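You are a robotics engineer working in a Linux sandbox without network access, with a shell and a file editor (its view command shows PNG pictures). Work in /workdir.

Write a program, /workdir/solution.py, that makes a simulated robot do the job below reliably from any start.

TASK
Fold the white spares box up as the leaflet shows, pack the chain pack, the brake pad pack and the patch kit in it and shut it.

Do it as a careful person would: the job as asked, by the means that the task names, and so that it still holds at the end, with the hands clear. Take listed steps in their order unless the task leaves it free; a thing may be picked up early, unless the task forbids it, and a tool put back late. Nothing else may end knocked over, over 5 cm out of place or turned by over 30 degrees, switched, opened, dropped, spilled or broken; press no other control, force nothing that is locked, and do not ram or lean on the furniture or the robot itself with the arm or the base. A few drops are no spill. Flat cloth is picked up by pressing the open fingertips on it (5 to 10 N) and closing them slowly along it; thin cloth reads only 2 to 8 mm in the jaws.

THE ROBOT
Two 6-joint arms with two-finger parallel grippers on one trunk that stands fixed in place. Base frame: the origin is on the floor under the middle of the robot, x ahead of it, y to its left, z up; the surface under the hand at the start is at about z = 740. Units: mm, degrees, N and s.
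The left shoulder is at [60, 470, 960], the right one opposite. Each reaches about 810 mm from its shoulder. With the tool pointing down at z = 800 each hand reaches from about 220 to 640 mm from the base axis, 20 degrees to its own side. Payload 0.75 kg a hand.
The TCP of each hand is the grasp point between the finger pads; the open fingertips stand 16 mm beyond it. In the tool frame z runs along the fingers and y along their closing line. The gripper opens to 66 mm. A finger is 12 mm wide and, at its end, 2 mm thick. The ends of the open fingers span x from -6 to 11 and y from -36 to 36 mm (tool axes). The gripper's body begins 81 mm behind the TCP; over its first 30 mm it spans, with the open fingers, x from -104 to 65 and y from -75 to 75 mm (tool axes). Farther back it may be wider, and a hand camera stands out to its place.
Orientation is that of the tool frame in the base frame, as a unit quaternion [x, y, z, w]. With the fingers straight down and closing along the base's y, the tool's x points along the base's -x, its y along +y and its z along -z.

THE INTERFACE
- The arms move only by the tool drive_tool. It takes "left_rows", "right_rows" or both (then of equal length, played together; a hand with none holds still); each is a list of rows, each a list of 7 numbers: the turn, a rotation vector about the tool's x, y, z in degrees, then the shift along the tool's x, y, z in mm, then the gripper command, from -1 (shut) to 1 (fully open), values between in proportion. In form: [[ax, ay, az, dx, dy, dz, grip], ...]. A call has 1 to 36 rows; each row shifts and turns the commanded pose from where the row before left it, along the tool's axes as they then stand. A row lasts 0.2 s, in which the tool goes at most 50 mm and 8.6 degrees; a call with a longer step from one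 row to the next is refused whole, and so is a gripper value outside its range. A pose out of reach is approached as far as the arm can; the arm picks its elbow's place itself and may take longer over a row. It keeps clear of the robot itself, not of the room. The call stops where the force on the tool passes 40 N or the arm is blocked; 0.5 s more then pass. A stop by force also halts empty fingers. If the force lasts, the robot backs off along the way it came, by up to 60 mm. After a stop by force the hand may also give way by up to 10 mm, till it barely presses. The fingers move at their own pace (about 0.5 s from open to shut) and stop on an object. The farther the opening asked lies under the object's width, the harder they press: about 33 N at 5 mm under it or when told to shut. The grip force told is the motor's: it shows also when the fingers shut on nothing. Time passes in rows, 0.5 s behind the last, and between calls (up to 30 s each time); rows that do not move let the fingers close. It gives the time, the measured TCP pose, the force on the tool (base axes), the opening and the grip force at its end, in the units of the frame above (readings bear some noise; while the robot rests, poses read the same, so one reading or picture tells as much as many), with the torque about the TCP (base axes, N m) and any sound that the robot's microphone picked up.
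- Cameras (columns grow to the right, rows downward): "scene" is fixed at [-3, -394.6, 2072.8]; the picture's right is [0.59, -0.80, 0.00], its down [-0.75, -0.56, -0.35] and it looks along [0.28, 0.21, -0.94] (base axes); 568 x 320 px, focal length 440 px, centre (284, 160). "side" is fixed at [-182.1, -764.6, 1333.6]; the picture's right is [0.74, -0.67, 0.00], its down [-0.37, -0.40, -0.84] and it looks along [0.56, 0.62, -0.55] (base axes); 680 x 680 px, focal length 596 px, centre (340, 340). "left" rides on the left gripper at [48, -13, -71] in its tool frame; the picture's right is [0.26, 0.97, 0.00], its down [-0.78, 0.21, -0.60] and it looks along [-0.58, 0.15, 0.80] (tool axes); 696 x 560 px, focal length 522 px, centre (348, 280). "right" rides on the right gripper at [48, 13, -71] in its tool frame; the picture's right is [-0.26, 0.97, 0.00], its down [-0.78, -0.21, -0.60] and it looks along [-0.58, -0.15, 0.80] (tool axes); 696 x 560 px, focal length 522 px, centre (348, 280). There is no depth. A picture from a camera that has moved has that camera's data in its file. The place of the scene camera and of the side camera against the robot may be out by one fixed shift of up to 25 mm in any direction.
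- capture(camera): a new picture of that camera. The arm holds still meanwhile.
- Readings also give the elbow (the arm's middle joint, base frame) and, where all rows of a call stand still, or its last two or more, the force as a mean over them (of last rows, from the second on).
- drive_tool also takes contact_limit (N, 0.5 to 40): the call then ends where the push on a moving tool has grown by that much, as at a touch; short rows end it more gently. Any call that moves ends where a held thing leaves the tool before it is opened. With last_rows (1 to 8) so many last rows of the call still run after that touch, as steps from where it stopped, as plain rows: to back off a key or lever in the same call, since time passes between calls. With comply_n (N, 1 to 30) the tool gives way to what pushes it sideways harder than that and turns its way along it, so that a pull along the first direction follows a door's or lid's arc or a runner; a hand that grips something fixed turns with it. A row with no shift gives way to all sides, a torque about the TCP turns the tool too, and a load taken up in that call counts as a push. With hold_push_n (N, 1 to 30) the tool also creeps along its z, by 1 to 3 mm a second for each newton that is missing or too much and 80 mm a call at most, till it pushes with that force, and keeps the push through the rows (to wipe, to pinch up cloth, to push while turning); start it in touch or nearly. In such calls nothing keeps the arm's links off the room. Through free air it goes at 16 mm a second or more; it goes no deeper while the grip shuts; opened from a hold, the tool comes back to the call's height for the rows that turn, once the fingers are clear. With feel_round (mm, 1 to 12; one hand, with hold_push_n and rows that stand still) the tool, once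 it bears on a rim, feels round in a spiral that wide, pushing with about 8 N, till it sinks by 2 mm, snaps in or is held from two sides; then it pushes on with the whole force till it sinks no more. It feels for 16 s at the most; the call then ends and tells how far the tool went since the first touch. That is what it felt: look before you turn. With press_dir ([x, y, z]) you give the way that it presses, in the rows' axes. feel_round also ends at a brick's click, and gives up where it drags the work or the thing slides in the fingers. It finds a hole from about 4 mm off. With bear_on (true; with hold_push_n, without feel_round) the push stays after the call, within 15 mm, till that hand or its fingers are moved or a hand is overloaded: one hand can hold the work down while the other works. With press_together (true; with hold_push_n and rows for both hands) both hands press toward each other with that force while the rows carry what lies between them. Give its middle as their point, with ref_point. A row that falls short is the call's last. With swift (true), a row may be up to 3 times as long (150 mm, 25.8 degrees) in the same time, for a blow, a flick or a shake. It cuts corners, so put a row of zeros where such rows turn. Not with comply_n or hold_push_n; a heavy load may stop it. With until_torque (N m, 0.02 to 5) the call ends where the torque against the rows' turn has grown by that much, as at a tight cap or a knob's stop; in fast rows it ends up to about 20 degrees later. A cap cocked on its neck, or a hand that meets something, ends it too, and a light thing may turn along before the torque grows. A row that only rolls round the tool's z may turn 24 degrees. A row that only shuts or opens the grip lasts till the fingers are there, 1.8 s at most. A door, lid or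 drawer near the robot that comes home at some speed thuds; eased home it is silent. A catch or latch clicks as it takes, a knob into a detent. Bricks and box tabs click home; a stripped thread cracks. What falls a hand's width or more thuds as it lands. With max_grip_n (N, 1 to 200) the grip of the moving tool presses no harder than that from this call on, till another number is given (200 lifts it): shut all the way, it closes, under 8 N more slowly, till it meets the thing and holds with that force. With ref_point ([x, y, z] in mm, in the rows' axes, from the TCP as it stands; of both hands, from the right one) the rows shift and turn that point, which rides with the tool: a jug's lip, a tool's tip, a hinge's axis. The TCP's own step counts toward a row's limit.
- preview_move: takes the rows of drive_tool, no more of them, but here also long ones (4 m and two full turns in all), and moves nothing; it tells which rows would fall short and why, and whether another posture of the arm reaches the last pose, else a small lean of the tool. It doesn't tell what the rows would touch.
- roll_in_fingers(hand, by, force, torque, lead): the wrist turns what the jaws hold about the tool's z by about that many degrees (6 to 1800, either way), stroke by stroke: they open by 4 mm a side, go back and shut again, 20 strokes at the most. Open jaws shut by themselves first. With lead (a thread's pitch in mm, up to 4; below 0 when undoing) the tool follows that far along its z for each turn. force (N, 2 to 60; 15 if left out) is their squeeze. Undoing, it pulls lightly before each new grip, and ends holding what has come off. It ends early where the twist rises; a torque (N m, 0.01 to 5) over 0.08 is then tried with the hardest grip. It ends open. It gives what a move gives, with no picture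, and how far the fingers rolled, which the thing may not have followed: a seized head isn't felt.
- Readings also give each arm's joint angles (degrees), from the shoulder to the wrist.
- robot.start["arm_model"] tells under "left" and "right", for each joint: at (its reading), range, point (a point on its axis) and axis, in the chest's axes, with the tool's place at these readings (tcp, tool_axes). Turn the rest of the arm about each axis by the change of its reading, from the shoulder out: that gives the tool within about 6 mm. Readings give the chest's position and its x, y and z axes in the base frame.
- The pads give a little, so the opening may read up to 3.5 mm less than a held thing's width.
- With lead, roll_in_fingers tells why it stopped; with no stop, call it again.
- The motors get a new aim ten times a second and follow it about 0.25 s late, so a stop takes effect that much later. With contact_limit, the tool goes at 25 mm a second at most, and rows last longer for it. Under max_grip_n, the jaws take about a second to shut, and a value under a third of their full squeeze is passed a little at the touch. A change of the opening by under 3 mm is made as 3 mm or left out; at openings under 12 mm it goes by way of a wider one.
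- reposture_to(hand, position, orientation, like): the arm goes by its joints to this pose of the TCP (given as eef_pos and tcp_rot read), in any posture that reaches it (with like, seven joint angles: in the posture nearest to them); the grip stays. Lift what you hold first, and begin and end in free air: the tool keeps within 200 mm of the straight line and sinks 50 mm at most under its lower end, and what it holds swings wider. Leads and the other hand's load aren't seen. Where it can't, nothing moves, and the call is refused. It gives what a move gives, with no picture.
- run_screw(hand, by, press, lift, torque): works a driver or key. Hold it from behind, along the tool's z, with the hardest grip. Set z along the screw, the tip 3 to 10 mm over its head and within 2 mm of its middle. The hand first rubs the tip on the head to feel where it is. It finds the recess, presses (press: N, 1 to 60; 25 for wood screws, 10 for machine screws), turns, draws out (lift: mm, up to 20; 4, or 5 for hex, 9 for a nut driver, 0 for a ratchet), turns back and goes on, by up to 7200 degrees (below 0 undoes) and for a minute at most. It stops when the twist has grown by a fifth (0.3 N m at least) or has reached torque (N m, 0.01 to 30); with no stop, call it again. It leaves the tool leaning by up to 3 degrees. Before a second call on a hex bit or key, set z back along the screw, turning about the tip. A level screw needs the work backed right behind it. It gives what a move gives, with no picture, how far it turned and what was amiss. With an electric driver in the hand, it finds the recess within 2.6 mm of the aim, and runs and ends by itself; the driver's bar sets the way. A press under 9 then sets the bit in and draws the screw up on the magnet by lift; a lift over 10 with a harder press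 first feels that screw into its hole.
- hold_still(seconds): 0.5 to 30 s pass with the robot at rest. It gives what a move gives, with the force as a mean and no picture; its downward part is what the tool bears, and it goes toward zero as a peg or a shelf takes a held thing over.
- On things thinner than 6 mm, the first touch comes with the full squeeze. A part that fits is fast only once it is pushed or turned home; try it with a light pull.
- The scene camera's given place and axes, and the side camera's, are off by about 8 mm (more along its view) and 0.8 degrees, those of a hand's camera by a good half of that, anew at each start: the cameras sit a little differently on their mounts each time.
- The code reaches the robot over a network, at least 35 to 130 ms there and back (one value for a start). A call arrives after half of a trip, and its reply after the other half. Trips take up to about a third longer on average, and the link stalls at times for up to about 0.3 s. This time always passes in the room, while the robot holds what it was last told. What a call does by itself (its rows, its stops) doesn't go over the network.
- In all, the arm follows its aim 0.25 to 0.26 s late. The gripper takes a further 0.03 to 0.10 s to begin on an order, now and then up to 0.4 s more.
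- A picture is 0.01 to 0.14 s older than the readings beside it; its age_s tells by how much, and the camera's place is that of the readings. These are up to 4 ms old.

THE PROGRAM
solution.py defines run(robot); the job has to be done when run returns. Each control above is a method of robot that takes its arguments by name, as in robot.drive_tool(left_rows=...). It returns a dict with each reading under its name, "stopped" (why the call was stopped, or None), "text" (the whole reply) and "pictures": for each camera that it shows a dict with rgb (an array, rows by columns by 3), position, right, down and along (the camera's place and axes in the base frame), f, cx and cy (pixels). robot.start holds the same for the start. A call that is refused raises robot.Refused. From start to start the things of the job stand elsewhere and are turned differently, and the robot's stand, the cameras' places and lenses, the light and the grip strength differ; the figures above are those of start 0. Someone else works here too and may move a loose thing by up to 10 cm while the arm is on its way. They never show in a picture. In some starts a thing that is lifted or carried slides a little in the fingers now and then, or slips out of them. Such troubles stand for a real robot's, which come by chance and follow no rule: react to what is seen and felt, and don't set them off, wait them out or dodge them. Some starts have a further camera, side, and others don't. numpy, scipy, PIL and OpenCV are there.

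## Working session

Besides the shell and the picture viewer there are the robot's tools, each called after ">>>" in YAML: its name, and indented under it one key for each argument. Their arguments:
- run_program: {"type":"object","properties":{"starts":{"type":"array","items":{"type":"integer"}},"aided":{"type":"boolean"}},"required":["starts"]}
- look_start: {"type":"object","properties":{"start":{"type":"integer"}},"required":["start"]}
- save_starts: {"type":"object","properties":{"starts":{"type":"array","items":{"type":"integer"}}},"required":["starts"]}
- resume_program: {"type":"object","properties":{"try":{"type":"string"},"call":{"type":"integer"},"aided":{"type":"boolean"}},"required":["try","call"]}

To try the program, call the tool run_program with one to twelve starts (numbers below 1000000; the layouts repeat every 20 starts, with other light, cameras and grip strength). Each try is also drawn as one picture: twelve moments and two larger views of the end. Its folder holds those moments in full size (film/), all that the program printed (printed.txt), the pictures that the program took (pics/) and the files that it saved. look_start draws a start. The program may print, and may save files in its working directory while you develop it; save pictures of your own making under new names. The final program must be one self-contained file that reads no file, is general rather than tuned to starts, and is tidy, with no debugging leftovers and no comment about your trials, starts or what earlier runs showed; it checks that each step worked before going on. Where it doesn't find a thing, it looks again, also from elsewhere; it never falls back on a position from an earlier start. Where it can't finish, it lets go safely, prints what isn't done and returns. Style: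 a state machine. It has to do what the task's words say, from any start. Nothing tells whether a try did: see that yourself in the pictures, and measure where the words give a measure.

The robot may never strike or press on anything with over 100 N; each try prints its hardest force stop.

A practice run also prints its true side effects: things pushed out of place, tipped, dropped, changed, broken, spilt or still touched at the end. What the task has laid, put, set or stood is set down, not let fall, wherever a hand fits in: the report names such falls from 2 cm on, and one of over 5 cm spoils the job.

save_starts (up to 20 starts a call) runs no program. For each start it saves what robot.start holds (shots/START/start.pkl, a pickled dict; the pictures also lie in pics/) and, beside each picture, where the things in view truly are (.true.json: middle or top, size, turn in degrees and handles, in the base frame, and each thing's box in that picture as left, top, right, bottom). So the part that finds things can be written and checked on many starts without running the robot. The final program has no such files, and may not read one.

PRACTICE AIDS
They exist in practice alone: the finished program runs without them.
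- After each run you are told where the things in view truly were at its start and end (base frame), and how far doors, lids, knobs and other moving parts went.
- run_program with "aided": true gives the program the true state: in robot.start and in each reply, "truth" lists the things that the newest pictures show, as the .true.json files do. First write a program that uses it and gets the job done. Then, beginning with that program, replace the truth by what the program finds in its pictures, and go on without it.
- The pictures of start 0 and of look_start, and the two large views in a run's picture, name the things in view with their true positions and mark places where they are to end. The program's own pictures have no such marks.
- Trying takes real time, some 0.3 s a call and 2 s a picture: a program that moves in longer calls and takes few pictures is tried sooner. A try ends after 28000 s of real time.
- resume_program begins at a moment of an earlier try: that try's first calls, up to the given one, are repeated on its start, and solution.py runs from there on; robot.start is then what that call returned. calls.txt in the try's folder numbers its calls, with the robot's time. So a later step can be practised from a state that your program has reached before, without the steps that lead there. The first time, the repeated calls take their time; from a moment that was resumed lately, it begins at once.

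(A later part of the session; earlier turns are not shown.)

```bash
cd /workdir && grep -c '#dev' solution.py; grep -n -E 'truth|open\(|pickle|np\.load|imread|imwrite' solution.py; md5sum solution.py
```

```text
0
cdca4a0d0938278bae4323d97e91e5f1  solution.py
```

>>> run_program:
  starts: [231,232,233,234,235,236,237,238,239,240]
  aided: false

```text
start 231: the program ran to its end; ended at 1335 s after 554 calls; force stops 1, the hardest at 40 N; side effects: none; picture: runs/122_start231/film.png
truly, at the start (base frame, mm): white spares box middle [398.0, -257.0, 741.0], turned -180.0 degrees; chain pack middle [472.0, 95.0, 759.0], turned -88.0 degrees; white spares box inside top [398.0, -259.0, 743.0], turned -180.0 degrees; brake pad pack middle [384.0, 95.0, 758.0], turned -92.0 degrees; patch kit middle [299.0, 95.0, 758.0], turned -95.0 degrees; spares board middle [384.0, 95.0, 744.0], turned -90.0 degrees; white spares box back wall middle [399.0, -366.0, 741.0], turned to -0.0 degrees (shut 90.0, open 0.0); box leaflet middle [656.0, -284.0, 873.0], turned -91.0 degrees; white spares box left back ear middle [522.0, -364.0, 741.0], turned to 0.0 degrees (shut 90.0, open 0.0); white spares box left side middle [521.0, -257.0, 741.0], turned to 0.0 degrees (shut 90.0, open 0.0); white spares box right back ear middle [276.0, -366.0, 741.0], turned to 0.0 degrees (shut 90.0, open 0.0); white spares box right side middle [275.0, -258.0, 741.0], turned to 0.0 degrees (shut 90.0, open 0.0); white spares box inner wall middle [397.0, -90.0, 741.0], turned to -0.0 degrees (shut 90.0, open 0.0); white spares box lid middle [399.0, -469.0, 741.0], turned to 0.0 degrees (shut 90.0, open 0.0); white spares box front wall middle [398.0, -149.0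, 741.0], turned to -0.0 degrees (shut 90.0, open 0.0); white spares box left lid wing middle [512.0, -471.0, 741.0], turned to 0.0 degrees (shut 90.0, open 0.0)
truly, at the end (base frame, mm): white spares box middle [343.0, -130.0, 741.0], turned 177.0 degrees; chain pack middle [393.0, -134.0, 753.0], turned -94.0 degrees; white spares box inside top [343.0, -131.0, 743.0], turned 177.0 degrees; brake pad pack middle [287.0, -119.0, 752.0], turned -91.0 degrees; patch kit middle [339.0, -121.0, 752.0], turned -93.0 degrees; white spares box back wall middle [339.0, -212.0, 768.0], turned to 88.5 degrees (shut 90.0, open 0.0); white spares box right back ear middle [272.0, -204.0, 768.0], turned to 90.6 degrees (shut 90.0, open 0.0); white spares box left back ear middle [406.0, -211.0, 768.0], turned to 89.5 degrees (shut 90.0, open 0.0); white spares box lid middle [343.0, -136.0, 791.0], turned to 93.9 degrees (shut 90.0, open 0.0); spares board middle [384.0, 95.0, 744.0], turned -90.0 degrees; white spares box right lid wing middle [252.0, -129.0, 771.0], turned to 91.6 degrees (shut 90.0, open 0.0); white spares box right side middle [247.0, -124.0, 768.0], turned to 89.7 degrees (shut 90.0, open 0.0); white spares box left lid wing middle [434.0, -138.0, 771.0], turned to 92.6 degrees (shut 90.0, open 0.0); white spares box wall top middle [347.0, -51.0, 795.0], turned to 86.4 degrees (shut 90.0, open 0.0); white spares box left side middle [440.0, -135.0, 768.0], turned to 89.6 degrees (shut 90.0, open 0.0); white spares box right front ear middle [280.0, -48.0, 768.0], turned to 89.6 degrees (shut 90.0, open 0.0)
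truly, parts that move: white spares box back wall turns from 90 (shut) to 0 (open) degrees: -0 at the start, -1.2 to 90.6 on the way, 88.5 at the end; white spares box left back ear turns from 90 (shut) to 0 (open) degrees: 0 at the start, -27.7 to 158.2 on the way, 89.5 at the end; white spares box left side turns from 90 (shut) to 0 (open) degrees: 0 at the start, 0 to 147.6 on the way, 89.6 at the end; white spares box right back ear turns from 90 (shut) to 0 (open) degrees: 0 at the start, -24.2 to 157.1 on the way, 90.6 at the end; white spares box right side turns from 90 (shut) to 0 (open) degrees: 0 at the start, 0 to 146.5 on the way, 89.7 at the end; white spares box inner wall turns from 90 (shut) to 0 (open) degrees: -0 at the start, -0 to 105.9 on the way, 92.8 at the end; white spares box lid turns from 90 (shut) to 0 (open) degrees: 0 at the start, -0.3 to 93.9 on the way, 93.9 at the end; white spares box front wall turns from 90 (shut) to 0 (open) degrees: -0 at the start, -1.6 to 90.4 on the way, 89.5 at the end
Trying again to roll the front wall and lock its tabs: stopped in row 7 (left hand): the force on the tool passed its limit at 40 N (the readings are from after the stop); the commanded pose is now the measured one
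The box is folded, packed and shut.

start 232: the program ran to its end; ended at 2327 s after 984 calls; force stops 0; side effects: spare pads is still touched; picture: runs/122_start232/film.png
truly, at the start (base frame, mm): white spares box middle [422.0, -220.0, 741.0], turned 177.0 degrees; chain pack middle [494.0, 67.0, 759.0], turned -102.0 degrees; white spares box inside top [422.0, -222.0, 743.0], turned 177.0 degrees; brake pad pack middle [408.0, 87.0, 758.0], turned -105.0 degrees; patch kit middle [326.0, 106.0, 758.0], turned -109.0 degrees; spares board middle [408.0, 87.0, 744.0], turned -103.0 degrees; white spares box right side middle [299.0, -214.0, 741.0], turned to 0.0 degrees (shut 90.0, open 0.0); white spares box right front ear middle [305.0, -106.0, 741.0], turned to -0.0 degrees (shut 90.0, open 0.0); white spares box front wall middle [428.0, -112.0, 741.0], turned to -0.0 degrees (shut 90.0, open 0.0); white spares box right back ear middle [293.0, -321.0, 741.0], turned to 0.0 degrees (shut 90.0, open 0.0); white spares box back wall middle [416.0, -329.0, 741.0], turned to -0.0 degrees (shut 90.0, open 0.0); white spares box wall top middle [429.0, -83.0, 741.0], turned to -0.0 degrees (shut 90.0, open 0.0); white spares box inner wall middle [431.0, -53.0, 741.0], turned to -0.0 degrees (shut 90.0, open 0.0); white spares box left side middle [545.0, -227.0, 741.0], turned to 0.0 degrees (shut 90.0, open 0.0); white spares box left front ear middle [551.0, -120.0, 741.0], turned to -0.0 degrees (shut 90.0, open 0.0); white spares box left back ear middle [539.0, -335.0, 741.0], turned to 0.0 degrees (shut 90.0, open 0.0)
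truly, at the end (base frame, mm): white spares box middle [339.0, -123.0, 741.0], turned 178.0 degrees; chain pack middle [395.0, -127.0, 753.0], turned -92.0 degrees; white spares box inside top [339.0, -124.0, 743.0], turned 178.0 degrees; brake pad pack middle [240.0, 212.0, 1022.0], turned 78.0 degrees; patch kit middle [326.0, 106.0, 758.0], turned -109.0 degrees; white spares box lid flap middle [333.0, -348.0, 898.0], turned to 75.4 degrees (shut 90.0, open 0.0); white spares box right lid wing middle [244.0, -287.0, 845.0], turned to 94.4 degrees (shut 90.0, open 0.0); white spares box lid middle [334.0, -301.0, 828.0], turned to 0.1 degrees (shut 90.0, open 0.0); white spares box left lid wing middle [425.0, -293.0, 845.0], turned to 93.7 degrees (shut 90.0, open 0.0); white spares box back wall middle [336.0, -224.0, 759.0], turned to 41.7 degrees (shut 90.0, open 0.0); white spares box right back ear middle [270.0, -197.0, 768.0], turned to 93.2 degrees (shut 90.0, open 0.0); white spares box left back ear middle [404.0, -202.0, 768.0], turned to 91.6 degrees (shut 90.0, open 0.0); spares board middle [409.0, 87.0, 744.0], turned -103.0 degrees; white spares box wall top middle [342.0, -44.0, 795.0], turned to 83.0 degrees (shut 90.0, open 0.0); white spares box right front ear middle [275.0, -42.0, 768.0], turned to 89.6 degrees (shut 90.0, open 0.0); white spares box front wall middle [342.0, -41.0, 768.0], turned to 89.5 degrees (shut 90.0, open 0.0)
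truly, parts that move: white spares box right side turns from 90 (shut) to 0 (open) degrees: 0 at the start, 0 to 146.6 on the way, 90.1 at the end; white spares box right front ear turns from 90 (shut) to 0 (open) degrees: -0 at the start, -24.5 to 150.7 on the way, 89.6 at the end; white spares box front wall turns from 90 (shut) to 0 (open) degrees: -0 at the start, -1.9 to 90.4 on the way, 89.5 at the end; white spares box right back ear turns from 90 (shut) to 0 (open) degrees: 0 at the start, -24.8 to 158.2 on the way, 93.2 at the end; white spares box back wall turns from 90 (shut) to 0 (open) degrees: -0 at the start, -4.4 to 90.5 on the way, 41.7 at the end; white spares box wall top turns from 90 (shut) to 0 (open) degrees: -0 at the start, -0.1 to 135.9 on the way, 83 at the end; white spares box inner wall turns from 90 (shut) to 0 (open) degrees: -0 at the start, -0 to 107.6 on the way, 96.2 at the end; white spares box left side turns from 90 (shut) to 0 (open) degrees: 0 at the start, 0 to 148.6 on the way, 89.9 at the end
Trying again to pack the three spares: the brake pad pack is not squarely between the fingers
Trying again to pack the three spares: the brake pad pack stood on its side
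Trying again to pack the three spares: the brake pad pack stood on its side
Trying again to pack the three spares: the brake pad pack stood on its side
Trying again to pack the three spares: the brake pad pack stood on its side
Trying again to pack the three spares: the brake pad pack stood on its side
Trying again to pack the three spares: the brake pad pack stood on its side
Trying again to pack the three spares: the brake pad pack stood on its side
Trying again to pack the three spares: the brake pad pack stood on its side
Trying again to pack the three spares: the brake pad pack stood on its side
Trying again to pack the three spares: the brake pad pack stood on its side
Trying again to pack the three spares: the brake pad pack stood on its side
Trying again to pack the three spares: the brake pad pack stood on its side
Trying again to pack the three spares: the brake pad pack stood on its side
Trying again to pack the three spares: the brake pad pack stood on its side
Not done: pack the three spares; shut the box.

start 233: the program ran to its end; ended at 1360 s after 574 calls; force stops 0; side effects: none; picture: runs/122_start233/film.png
truly, at the start (base frame, mm): white spares box middle [375.0, -244.0, 741.0], turned -173.0 degrees; chain pack middle [452.0, 153.0, 759.0], turned -69.0 degrees; white spares box inside top [375.0, -246.0, 743.0], turned -173.0 degrees; brake pad pack middle [370.0, 123.0, 758.0], turned -72.0 degrees; patch kit middle [290.0, 95.0, 758.0], turned -76.0 degrees; spares board middle [370.0, 123.0, 744.0], turned -70.0 degrees; white spares box back wall middle [387.0, -352.0, 741.0], turned to -0.0 degrees (shut 90.0, open 0.0); white spares box left back ear middle [509.0, -337.0, 741.0], turned to 0.0 degrees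 (shut 90.0, open 0.0); white spares box left side middle [497.0, -230.0, 741.0], turned to 0.0 degrees (shut 90.0, open 0.0); white spares box inner wall middle [356.0, -78.0, 741.0], turned to -0.0 degrees (shut 90.0, open 0.0); white spares box right back ear middle [264.0, -365.0, 741.0], turned to 0.0 degrees (shut 90.0, open 0.0); white spares box right side middle [252.0, -258.0, 741.0], turned to 0.0 degrees (shut 90.0, open 0.0); white spares box lid middle [398.0, -454.0, 741.0], turned to 0.0 degrees (shut 90.0, open 0.0); white spares box front wall middle [362.0, -137.0, 741.0], turned to -0.0 degrees (shut 90.0, open 0.0); white spares box left lid wing middle [511.0, -445.0, 741.0], turned to 0.0 degrees (shut 90.0, open 0.0); white spares box wall top middle [359.0, -107.0, 741.0], turned to -0.0 degrees (shut 90.0, open 0.0)
truly, at the end (base frame, mm): white spares box middle [351.0, -128.0, 741.0], turned 177.0 degrees; chain pack middle [405.0, -131.0, 753.0], turned -94.0 degrees; white spares box inside top [351.0, -129.0, 743.0], turned 177.0 degrees; brake pad pack middle [295.0, -115.0, 752.0], turned -92.0 degrees; patch kit middle [350.0, -119.0, 752.0], turned -93.0 degrees; white spares box back wall middle [346.0, -210.0, 768.0], turned to 87.8 degrees (shut 90.0, open 0.0); white spares box right back ear middle [279.0, -203.0, 768.0], turned to 89.6 degrees (shut 90.0, open 0.0); spares board middle [370.0, 123.0, 744.0], turned -70.0 degrees; white spares box left back ear middle [414.0, -210.0, 768.0], turned to 89.5 degrees (shut 90.0, open 0.0); white spares box lid middle [350.0, -135.0, 792.0], turned to 94.2 degrees (shut 90.0, open 0.0); white spares box right lid wing middle [260.0, -127.0, 771.0], turned to 94.4 degrees (shut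 90.0, open 0.0); white spares box right side middle [254.0, -123.0, 768.0], turned to 89.7 degrees (shut 90.0, open 0.0); white spares box left lid wing middle [441.0, -137.0, 771.0], turned to 93.1 degrees (shut 90.0, open 0.0); white spares box wall top middle [355.0, -49.0, 795.0], turned to 83.1 degrees (shut 90.0, open 0.0); white spares box left side middle [447.0, -133.0, 768.0], turned to 89.7 degrees (shut 90.0, open 0.0); white spares box right front ear middle [288.0, -46.0, 768.0], turned to 89.6 degrees (shut 90.0, open 0.0)
truly, parts that move: white spares box back wall turns from 90 (shut) to 0 (open) degrees: -0 at the start, -0.7 to 90.6 on the way, 87.8 at the end; white spares box left back ear turns from 90 (shut) to 0 (open) degrees: 0 at the start, -27.9 to 159.1 on the way, 89.5 at the end; white spares box left side turns from 90 (shut) to 0 (open) degrees: 0 at the start, 0 to 148.2 on the way, 89.7 at the end; white spares box inner wall turns from 90 (shut) to 0 (open) degrees: -0 at the start, -0.1 to 107 on the way, 96.1 at the end; white spares box right back ear turns from 90 (shut) to 0 (open) degrees: 0 at the start, -21.7 to 157.9 on the way, 89.6 at the end; white spares box right side turns from 90 (shut) to 0 (open) degrees: 0 at the start, 0 to 145.6 on the way, 89.7 at the end; white spares box lid turns from 90 (shut) to 0 (open) degrees: 0 at the start, -0.3 to 94.2 on the way, 94.2 at the end; white spares box front wall turns from 90 (shut) to 0 (open) degrees: -0 at the start, -2.9 to 90.5 on the way, 89.5 at the end
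The box is folded, packed and shut.

start 234: the program ran to its end; ended at 1385 s after 564 calls; force stops 0; side effects: none; picture: runs/122_start234/film.png
truly, at the start (base frame, mm): white spares box middle [401.0, -214.0, 741.0], turned 179.0 degrees; chain pack middle [487.0, 89.0, 759.0], turned -79.0 degrees; white spares box inside top [401.0, -216.0, 743.0], turned 179.0 degrees; brake pad pack middle [401.0, 74.0, 758.0], turned -82.0 degrees; patch kit middle [317.0, 59.0, 758.0], turned -86.0 degrees; spares board middle [401.0, 74.0, 744.0], turned -80.0 degrees; white spares box inner wall middle [405.0, -47.0, 741.0], turned to -0.0 degrees (shut 90.0, open 0.0); white spares box wall top middle [404.0, -76.0, 741.0], turned to -0.0 degrees (shut 90.0, open 0.0); white spares box front wall middle [403.0, -106.0, 741.0], turned to -0.0 degrees (shut 90.0, open 0.0); white spares box right front ear middle [280.0, -104.0, 741.0], turned to -0.0 degrees (shut 90.0, open 0.0); white spares box right side middle [278.0, -211.0, 741.0], turned to 0.0 degrees (shut 90.0, open 0.0); white spares box back wall middle [398.0, -322.0, 741.0], turned to -0.0 degrees (shut 90.0, open 0.0); white spares box right back ear middle [275.0, -319.0, 741.0], turned to 0.0 degrees (shut 90.0, open 0.0); white spares box left side middle [524.0, -217.0, 741.0], turned to 0.0 degrees (shut 90.0, open 0.0); white spares box left front ear middle [526.0, -110.0, 741.0], turned to -0.0 degrees (shut 90.0, open 0.0); white spares box left back ear middle [521.0, -325.0, 741.0], turned to 0.0 degrees (shut 90.0, open 0.0)
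truly, at the end (base frame, mm): white spares box middle [347.0, -122.0, 741.0], turned 178.0 degrees; chain pack middle [396.0, -125.0, 753.0], turned -92.0 degrees; white spares box inside top [347.0, -124.0, 743.0], turned 178.0 degrees; brake pad pack middle [291.0, -111.0, 752.0], turned -91.0 degrees; patch kit middle [343.0, -117.0, 752.0], turned -92.0 degrees; white spares box back wall middle [344.0, -205.0, 768.0], turned to 87.7 degrees (shut 90.0, open 0.0); white spares box right back ear middle [277.0, -198.0, 768.0], turned to 89.6 degrees (shut 90.0, open 0.0); white spares box left back ear middle [411.0, -203.0, 768.0], turned to 89.5 degrees (shut 90.0, open 0.0); white spares box lid middle [347.0, -129.0, 793.0], turned to 93.3 degrees (shut 90.0, open 0.0); spares board middle [401.0, 74.0, 744.0], turned -80.0 degrees; white spares box right lid wing middle [255.0, -123.0, 773.0], turned to 91.6 degrees (shut 90.0, open 0.0); white spares box right side middle [250.0, -118.0, 768.0], turned to 89.5 degrees (shut 90.0, open 0.0); white spares box wall top middle [350.0, -43.0, 795.0], turned to 87.0 degrees (shut 90.0, open 0.0); white spares box left lid wing middle [438.0, -130.0, 773.0], turned to 91.2 degrees (shut 90.0, open 0.0); white spares box left side middle [443.0, -126.0, 768.0], turned to 90.1 degrees (shut 90.0, open 0.0); white spares box right front ear middle [282.0, -41.0, 768.0], turned to 89.6 degrees (shut 90.0, open 0.0)
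truly, parts that move: white spares box inner wall turns from 90 (shut) to 0 (open) degrees: -0 at the start, -0.1 to 103 on the way, 92.2 at the end; white spares box wall top turns from 90 (shut) to 0 (open) degrees: -0 at the start, -0.1 to 137.1 on the way, 87 at the end; white spares box front wall turns from 90 (shut) to 0 (open) degrees: -0 at the start, -0.6 to 90.5 on the way, 89.5 at the end; white spares box right front ear turns from 90 (shut) to 0 (open) degrees: -0 at the start, -24.1 to 149.4 on the way, 89.6 at the end; white spares box right side turns from 90 (shut) to 0 (open) degrees: 0 at the start, 0 to 146.5 on the way, 89.5 at the end; white spares box back wall turns from 90 (shut) to 0 (open) degrees: -0 at the start, -0.7 to 90.6 on the way, 87.7 at the end; white spares box right back ear turns from 90 (shut) to 0 (open) degrees: 0 at the start, -24.4 to 157.9 on the way, 89.6 at the end; white spares box left side turns from 90 (shut) to 0 (open) degrees: 0 at the start, 0 to 149.2 on the way, 90.1 at the end
The box is folded, packed and shut.

start 235: the program ran to its end; ended at 1649 s after 681 calls; force stops 0; side effects: none; picture: runs/122_start235/film.png
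truly, at the start (base frame, mm): white spares box middle [368.0, -256.0, 741.0], turned 165.0 degrees; chain pack middle [477.0, 79.0, 759.0], turned -111.0 degrees; white spares box inside top [368.0, -258.0, 743.0], turned 165.0 degrees; brake pad pack middle [396.0, 113.0, 758.0], turned -114.0 degrees; patch kit middle [317.0, 145.0, 758.0], turned -118.0 degrees; spares board middle [396.0, 113.0, 744.0], turned -112.0 degrees; white spares box inner wall middle [412.0, -94.0, 741.0], turned to -0.0 degrees (shut 90.0, open 0.0); white spares box wall top middle [404.0, -123.0, 741.0], turned to -0.0 degrees (shut 90.0, open 0.0); white spares box right front ear middle [277.0, -121.0, 741.0], turned to -0.0 degrees (shut 90.0, open 0.0); white spares box front wall middle [396.0, -152.0, 741.0], turned to -0.0 degrees (shut 90.0, open 0.0); white spares box back wall middle [340.0, -361.0, 741.0], turned to -0.0 degrees (shut 90.0, open 0.0); white spares box left side middle [487.0, -288.0, 741.0], turned to 0.0 degrees (shut 90.0, open 0.0); white spares box right side middle [249.0, -224.0, 741.0], turned to 0.0 degrees (shut 90.0, open 0.0); white spares box left back ear middle [459.0, -392.0, 741.0], turned to 0.0 degrees (shut 90.0, open 0.0); white spares box left front ear middle [515.0, -184.0, 741.0], turned to -0.0 degrees (shut 90.0, open 0.0); white spares box right back ear middle [222.0, -328.0, 741.0], turned to 0.0 degrees (shut 90.0, open 0.0)
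truly, at the end (base frame, mm): white spares box middle [354.0, -131.0, 741.0], turned 177.0 degrees; chain pack middle [414.0, -132.0, 753.0], turned -93.0 degrees; brake pad pack middle [305.0, -118.0, 752.0], turned -92.0 degrees; patch kit middle [359.0, -125.0, 752.0], turned -93.0 degrees; white spares box back wall middle [350.0, -213.0, 768.0], turned to 87.8 degrees (shut 90.0, open 0.0); white spares box right back ear middle [283.0, -205.0, 768.0], turned to 89.8 degrees (shut 90.0, open 0.0); white spares box left back ear middle [417.0, -212.0, 768.0], turned to 89.5 degrees (shut 90.0, open 0.0); spares board middle [396.0, 113.0, 744.0], turned -112.0 degrees; white spares box lid middle [354.0, -138.0, 791.0], turned to 94.5 degrees (shut 90.0, open 0.0); white spares box right lid wing middle [263.0, -130.0, 771.0], turned to 92.0 degrees (shut 90.0, open 0.0); white spares box right side middle [258.0, -125.0, 768.0], turned to 89.6 degrees (shut 90.0, open 0.0); white spares box wall top middle [359.0, -52.0, 795.0], turned to 83.7 degrees (shut 90.0, open 0.0); white spares box left lid wing middle [445.0, -140.0, 771.0], turned to 92.8 degrees (shut 90.0, open 0.0); white spares box left side middle [450.0, -136.0, 768.0], turned to 90.6 degrees (shut 90.0, open 0.0); white spares box front wall middle [359.0, -49.0, 768.0], turned to 89.5 degrees (shut 90.0, open 0.0); white spares box inner wall middle [358.0, -56.0, 769.0], turned to 95.5 degrees (shut 90.0, open 0.0)
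truly, parts that move: white spares box inner wall turns from 90 (shut) to 0 (open) degrees: -0 at the start, -0 to 107.4 on the way, 95.5 at the end; white spares box wall top turns from 90 (shut) to 0 (open) degrees: -0 at the start, -0.1 to 133.7 on the way, 83.7 at the end; white spares box right front ear turns from 90 (shut) to 0 (open) degrees: -0 at the start, -24.7 to 149.3 on the way, 89.6 at the end; white spares box front wall turns from 90 (shut) to 0 (open) degrees: -0 at the start, -1.7 to 90.5 on the way, 89.5 at the end; white spares box back wall turns from 90 (shut) to 0 (open) degrees: -0 at the start, -1 to 90.6 on the way, 87.8 at the end; white spares box left side turns from 90 (shut) to 0 (open) degrees: 0 at the start, 0 to 150 on the way, 90.6 at the end; white spares box right side turns from 90 (shut) to 0 (open) degrees: 0 at the start, 0 to 146.7 on the way, 89.6 at the end; white spares box left back ear turns from 90 (shut) to 0 (open) degrees: 0 at the start, -35.3 to 158.6 on the way, 89.5 at the end
Trying again to turn the ears in: the card is not between the fingers
Trying again to turn the ears in: the card is not between the fingers
The box is folded, packed and shut.

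start 236: the program ran to its end; ended at 1514 s after 644 calls; force stops 0; side effects: none; picture: runs/122_start236/film.png
truly, at the start (base frame, mm): white spares box middle [375.0, -236.0, 741.0], turned -178.0 degrees; chain pack middle [466.0, 63.0, 759.0], turned -94.0 degrees; white spares box inside top [375.0, -237.0, 743.0], turned -178.0 degrees; brake pad pack middle [379.0, 71.0, 758.0], turned -97.0 degrees; patch kit middle [294.0, 79.0, 758.0], turned -101.0 degrees; spares board middle [379.0, 71.0, 744.0], turned -95.0 degrees; white spares box front wall middle [371.0, -127.0, 741.0], turned to -0.0 degrees (shut 90.0, open 0.0); white spares box right side middle [252.0, -240.0, 741.0], turned to 0.0 degrees (shut 90.0, open 0.0); white spares box wall top middle [370.0, -98.0, 741.0], turned to -0.0 degrees (shut 90.0, open 0.0); white spares box inner wall middle [368.0, -68.0, 741.0], turned to -0.0 degrees (shut 90.0, open 0.0); white spares box right front ear middle [248.0, -133.0, 741.0], turned to -0.0 degrees (shut 90.0, open 0.0); white spares box back wall middle [379.0, -344.0, 741.0], turned to -0.0 degrees (shut 90.0, open 0.0); white spares box left side middle [498.0, -231.0, 741.0], turned to 0.0 degrees (shut 90.0, open 0.0); white spares box left front ear middle [494.0, -123.0, 741.0], turned to -0.0 degrees (shut 90.0, open 0.0); white spares box right back ear middle [256.0, -348.0, 741.0], turned to 0.0 degrees (shut 90.0, open 0.0); white spares box left back ear middle [502.0, -338.0, 741.0], turned to 0.0 degrees (shut 90.0, open 0.0)
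truly, at the end (base frame, mm): white spares box middle [340.0, -129.0, 741.0], turned 176.0 degrees; chain pack middle [395.0, -132.0, 753.0], turned -94.0 degrees; white spares box inside top [340.0, -131.0, 743.0], turned 176.0 degrees; brake pad pack middle [287.0, -119.0, 752.0], turned -92.0 degrees; patch kit middle [341.0, -120.0, 752.0], turned -94.0 degrees; white spares box back wall middle [335.0, -212.0, 768.0], turned to 87.8 degrees (shut 90.0, open 0.0); white spares box right back ear middle [268.0, -203.0, 768.0], turned to 89.7 degrees (shut 90.0, open 0.0); white spares box left back ear middle [402.0, -212.0, 768.0], turned to 89.5 degrees (shut 90.0, open 0.0); white spares box lid middle [340.0, -136.0, 791.0], turned to 94.7 degrees (shut 90.0, open 0.0); spares board middle [378.0, 71.0, 744.0], turned -95.0 degrees; white spares box right lid wing middle [249.0, -128.0, 771.0], turned to 92.5 degrees (shut 90.0, open 0.0); white spares box right side middle [244.0, -123.0, 768.0], turned to 89.7 degrees (shut 90.0, open 0.0); white spares box wall top middle [346.0, -51.0, 795.0], turned to 85.0 degrees (shut 90.0, open 0.0); white spares box left lid wing middle [431.0, -140.0, 771.0], turned to 92.7 degrees (shut 90.0, open 0.0); white spares box left side middle [436.0, -136.0, 768.0], turned to 90.5 degrees (shut 90.0, open 0.0); white spares box right front ear middle [278.0, -47.0, 768.0], turned to 89.6 degrees (shut 90.0, open 0.0)
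truly, parts that move: white spares box front wall turns from 90 (shut) to 0 (open) degrees: -0 at the start, -1.7 to 90.5 on the way, 89.5 at the end; white spares box right side turns from 90 (shut) to 0 (open) degrees: 0 at the start, 0 to 144.8 on the way, 89.7 at the end; white spares box wall top turns from 90 (shut) to 0 (open) degrees: -0 at the start, -0.1 to 132.3 on the way, 85 at the end; white spares box inner wall turns from 90 (shut) to 0 (open) degrees: -0 at the start, -0 to 107.3 on the way, 94.2 at the end; white spares box right front ear turns from 90 (shut) to 0 (open) degrees: -0 at the start, -19.5 to 150.1 on the way, 89.6 at the end; white spares box back wall turns from 90 (shut) to 0 (open) degrees: -0 at the start, -0.9 to 90.5 on the way, 87.8 at the end; white spares box left side turns from 90 (shut) to 0 (open) degrees: 0 at the start, 0 to 156.6 on the way, 90.5 at the end; white spares box left front ear turns from 90 (shut) to 0 (open) degrees: -0 at the start, -57.8 to 150.5 on the way, 89.6 at the end
Trying again to pack the three spares: the brake pad pack is not squarely between the fingers
The box is folded, packed and shut.

start 237: the program ran to its end; ended at 1494 s after 623 calls; force stops 0; side effects: none; picture: runs/122_start237/film.png
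truly, at the start (base frame, mm): white spares box middle [432.0, -261.0, 741.0], turned 163.0 degrees; chain pack middle [490.0, 93.0, 759.0], turned -96.0 degrees; white spares box inside top [432.0, -262.0, 743.0], turned 163.0 degrees; brake pad pack middle [403.0, 105.0, 758.0], turned -100.0 degrees; patch kit middle [319.0, 116.0, 758.0], turned -103.0 degrees; spares board middle [403.0, 105.0, 744.0], turned -98.0 degrees; white spares box right front ear middle [347.0, -121.0, 741.0], turned to -0.0 degrees (shut 90.0, open 0.0); white spares box right side middle [315.0, -224.0, 741.0], turned to 0.0 degrees (shut 90.0, open 0.0); white spares box front wall middle [465.0, -157.0, 741.0], turned to -0.0 degrees (shut 90.0, open 0.0); white spares box wall top middle [474.0, -129.0, 741.0], turned to -0.0 degrees (shut 90.0, open 0.0); white spares box inner wall middle [482.0, -101.0, 741.0], turned to -0.0 degrees (shut 90.0, open 0.0); white spares box right back ear middle [283.0, -327.0, 741.0], turned to 0.0 degrees (shut 90.0, open 0.0); white spares box back wall middle [400.0, -364.0, 741.0], turned to -0.0 degrees (shut 90.0, open 0.0); white spares box left front ear middle [582.0, -195.0, 741.0], turned to -0.0 degrees (shut 90.0, open 0.0); white spares box left side middle [550.0, -298.0, 741.0], turned to 0.0 degrees (shut 90.0, open 0.0); white spares box left back ear middle [518.0, -400.0, 741.0], turned to 0.0 degrees (shut 90.0, open 0.0)
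truly, at the end (base frame, mm): white spares box middle [353.0, -126.0, 741.0], turned 178.0 degrees; chain pack middle [408.0, -131.0, 753.0], turned -92.0 degrees; white spares box inside top [353.0, -128.0, 743.0], turned 178.0 degrees; brake pad pack middle [300.0, -120.0, 752.0], turned -90.0 degrees; patch kit middle [354.0, -121.0, 752.0], turned -92.0 degrees; white spares box back wall middle [350.0, -209.0, 768.0], turned to 87.8 degrees (shut 90.0, open 0.0); white spares box right back ear middle [283.0, -202.0, 768.0], turned to 90.0 degrees (shut 90.0, open 0.0); white spares box left back ear middle [417.0, -207.0, 768.0], turned to 90.1 degrees (shut 90.0, open 0.0); white spares box lid middle [352.0, -133.0, 792.0], turned to 93.8 degrees (shut 90.0, open 0.0); spares board middle [403.0, 105.0, 744.0], turned -98.0 degrees; white spares box right lid wing middle [262.0, -127.0, 772.0], turned to 93.6 degrees (shut 90.0, open 0.0); white spares box right side middle [256.0, -123.0, 768.0], turned to 89.6 degrees (shut 90.0, open 0.0); white spares box wall top middle [355.0, -48.0, 795.0], turned to 84.8 degrees (shut 90.0, open 0.0); white spares box left lid wing middle [444.0, -133.0, 772.0], turned to 92.2 degrees (shut 90.0, open 0.0); white spares box left side middle [449.0, -129.0, 768.0], turned to 89.6 degrees (shut 90.0, open 0.0); white spares box right front ear middle [288.0, -45.0, 768.0], turned to 89.6 degrees (shut 90.0, open 0.0)
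truly, parts that move: white spares box right front ear turns from 90 (shut) to 0 (open) degrees: -0 at the start, -27.8 to 151.2 on the way, 89.6 at the end; white spares box right side turns from 90 (shut) to 0 (open) degrees: 0 at the start, 0 to 148.1 on the way, 89.6 at the end; white spares box front wall turns from 90 (shut) to 0 (open) degrees: -0 at the start, -1.5 to 90.5 on the way, 89.5 at the end; white spares box wall top turns from 90 (shut) to 0 (open) degrees: -0 at the start, -0.1 to 133.2 on the way, 84.8 at the end; white spares box inner wall turns from 90 (shut) to 0 (open) degrees: -0 at the start, -0 to 106 on the way, 94.4 at the end; white spares box right back ear turns from 90 (shut) to 0 (open) degrees: 0 at the start, -27.8 to 157.5 on the way, 90 at the end; white spares box back wall turns from 90 (shut) to 0 (open) degrees: -0 at the start, -0.7 to 90.6 on the way, 87.8 at the end; white spares box left front ear turns from 90 (shut) to 0 (open) degrees: -0 at the start, -27.8 to 150.6 on the way, 89.6 at the end
The box is folded, packed and shut.

start 238: the program ran to its end; ended at 1461 s after 610 calls; force stops 0; side effects: none; picture: runs/122_start238/film.png
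truly, at the start (base frame, mm): white spares box middle [369.0, -249.0, 741.0], turned 179.0 degrees; chain pack middle [494.0, 96.0, 759.0], turned -82.0 degrees; white spares box inside top [369.0, -250.0, 743.0], turned 179.0 degrees; brake pad pack middle [406.0, 86.0, 758.0], turned -86.0 degrees; patch kit middle [322.0, 77.0, 758.0], turned -89.0 degrees; white spares box front wall middle [371.0, -140.0, 741.0], turned to -0.0 degrees (shut 90.0, open 0.0); white spares box left side middle [493.0, -250.0, 741.0], turned to 0.0 degrees (shut 90.0, open 0.0); white spares box wall top middle [371.0, -110.0, 741.0], turned to -0.0 degrees (shut 90.0, open 0.0); white spares box left front ear middle [494.0, -142.0, 741.0], turned to -0.0 degrees (shut 90.0, open 0.0); white spares box back wall middle [368.0, -357.0, 741.0], turned to -0.0 degrees (shut 90.0, open 0.0); white spares box inner wall middle [371.0, -81.0, 741.0], turned to -0.0 degrees (shut 90.0, open 0.0); white spares box right side middle [246.0, -247.0, 741.0], turned to 0.0 degrees (shut 90.0, open 0.0); white spares box right front ear middle [248.0, -140.0, 741.0], turned to -0.0 degrees (shut 90.0, open 0.0); white spares box left back ear middle [491.0, -357.0, 741.0], turned to 0.0 degrees (shut 90.0, open 0.0); box leaflet middle [651.0, -272.0, 873.0], turned -92.0 degrees; white spares box right back ear middle [245.0, -355.0, 741.0], turned to 0.0 degrees (shut 90.0, open 0.0)
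truly, at the end (base frame, mm): white spares box middle [348.0, -128.0, 741.0], turned 177.0 degrees; chain pack middle [401.0, -132.0, 753.0], turned -94.0 degrees; white spares box inside top [348.0, -130.0, 743.0], turned 177.0 degrees; brake pad pack middle [289.0, -120.0, 752.0], turned -92.0 degrees; patch kit middle [344.0, -119.0, 752.0], turned -93.0 degrees; white spares box back wall middle [344.0, -211.0, 768.0], turned to 87.7 degrees (shut 90.0, open 0.0); white spares box right back ear middle [277.0, -203.0, 768.0], turned to 89.5 degrees (shut 90.0, open 0.0); white spares box left back ear middle [411.0, -210.0, 768.0], turned to 89.5 degrees (shut 90.0, open 0.0); white spares box lid middle [348.0, -135.0, 793.0], turned to 93.2 degrees (shut 90.0, open 0.0); spares board middle [406.0, 86.0, 744.0], turned -84.0 degrees; white spares box right lid wing middle [258.0, -127.0, 773.0], turned to 93.5 degrees (shut 90.0, open 0.0); white spares box right side middle [252.0, -123.0, 768.0], turned to 89.4 degrees (shut 90.0, open 0.0); white spares box wall top middle [353.0, -50.0, 795.0], turned to 90.2 degrees (shut 90.0, open 0.0); white spares box left lid wing middle [439.0, -137.0, 773.0], turned to 92.0 degrees (shut 90.0, open 0.0); white spares box left side middle [445.0, -134.0, 768.0], turned to 89.5 degrees (shut 90.0, open 0.0); white spares box right front ear middle [286.0, -46.0, 768.0], turned to 89.6 degrees (shut 90.0, open 0.0)
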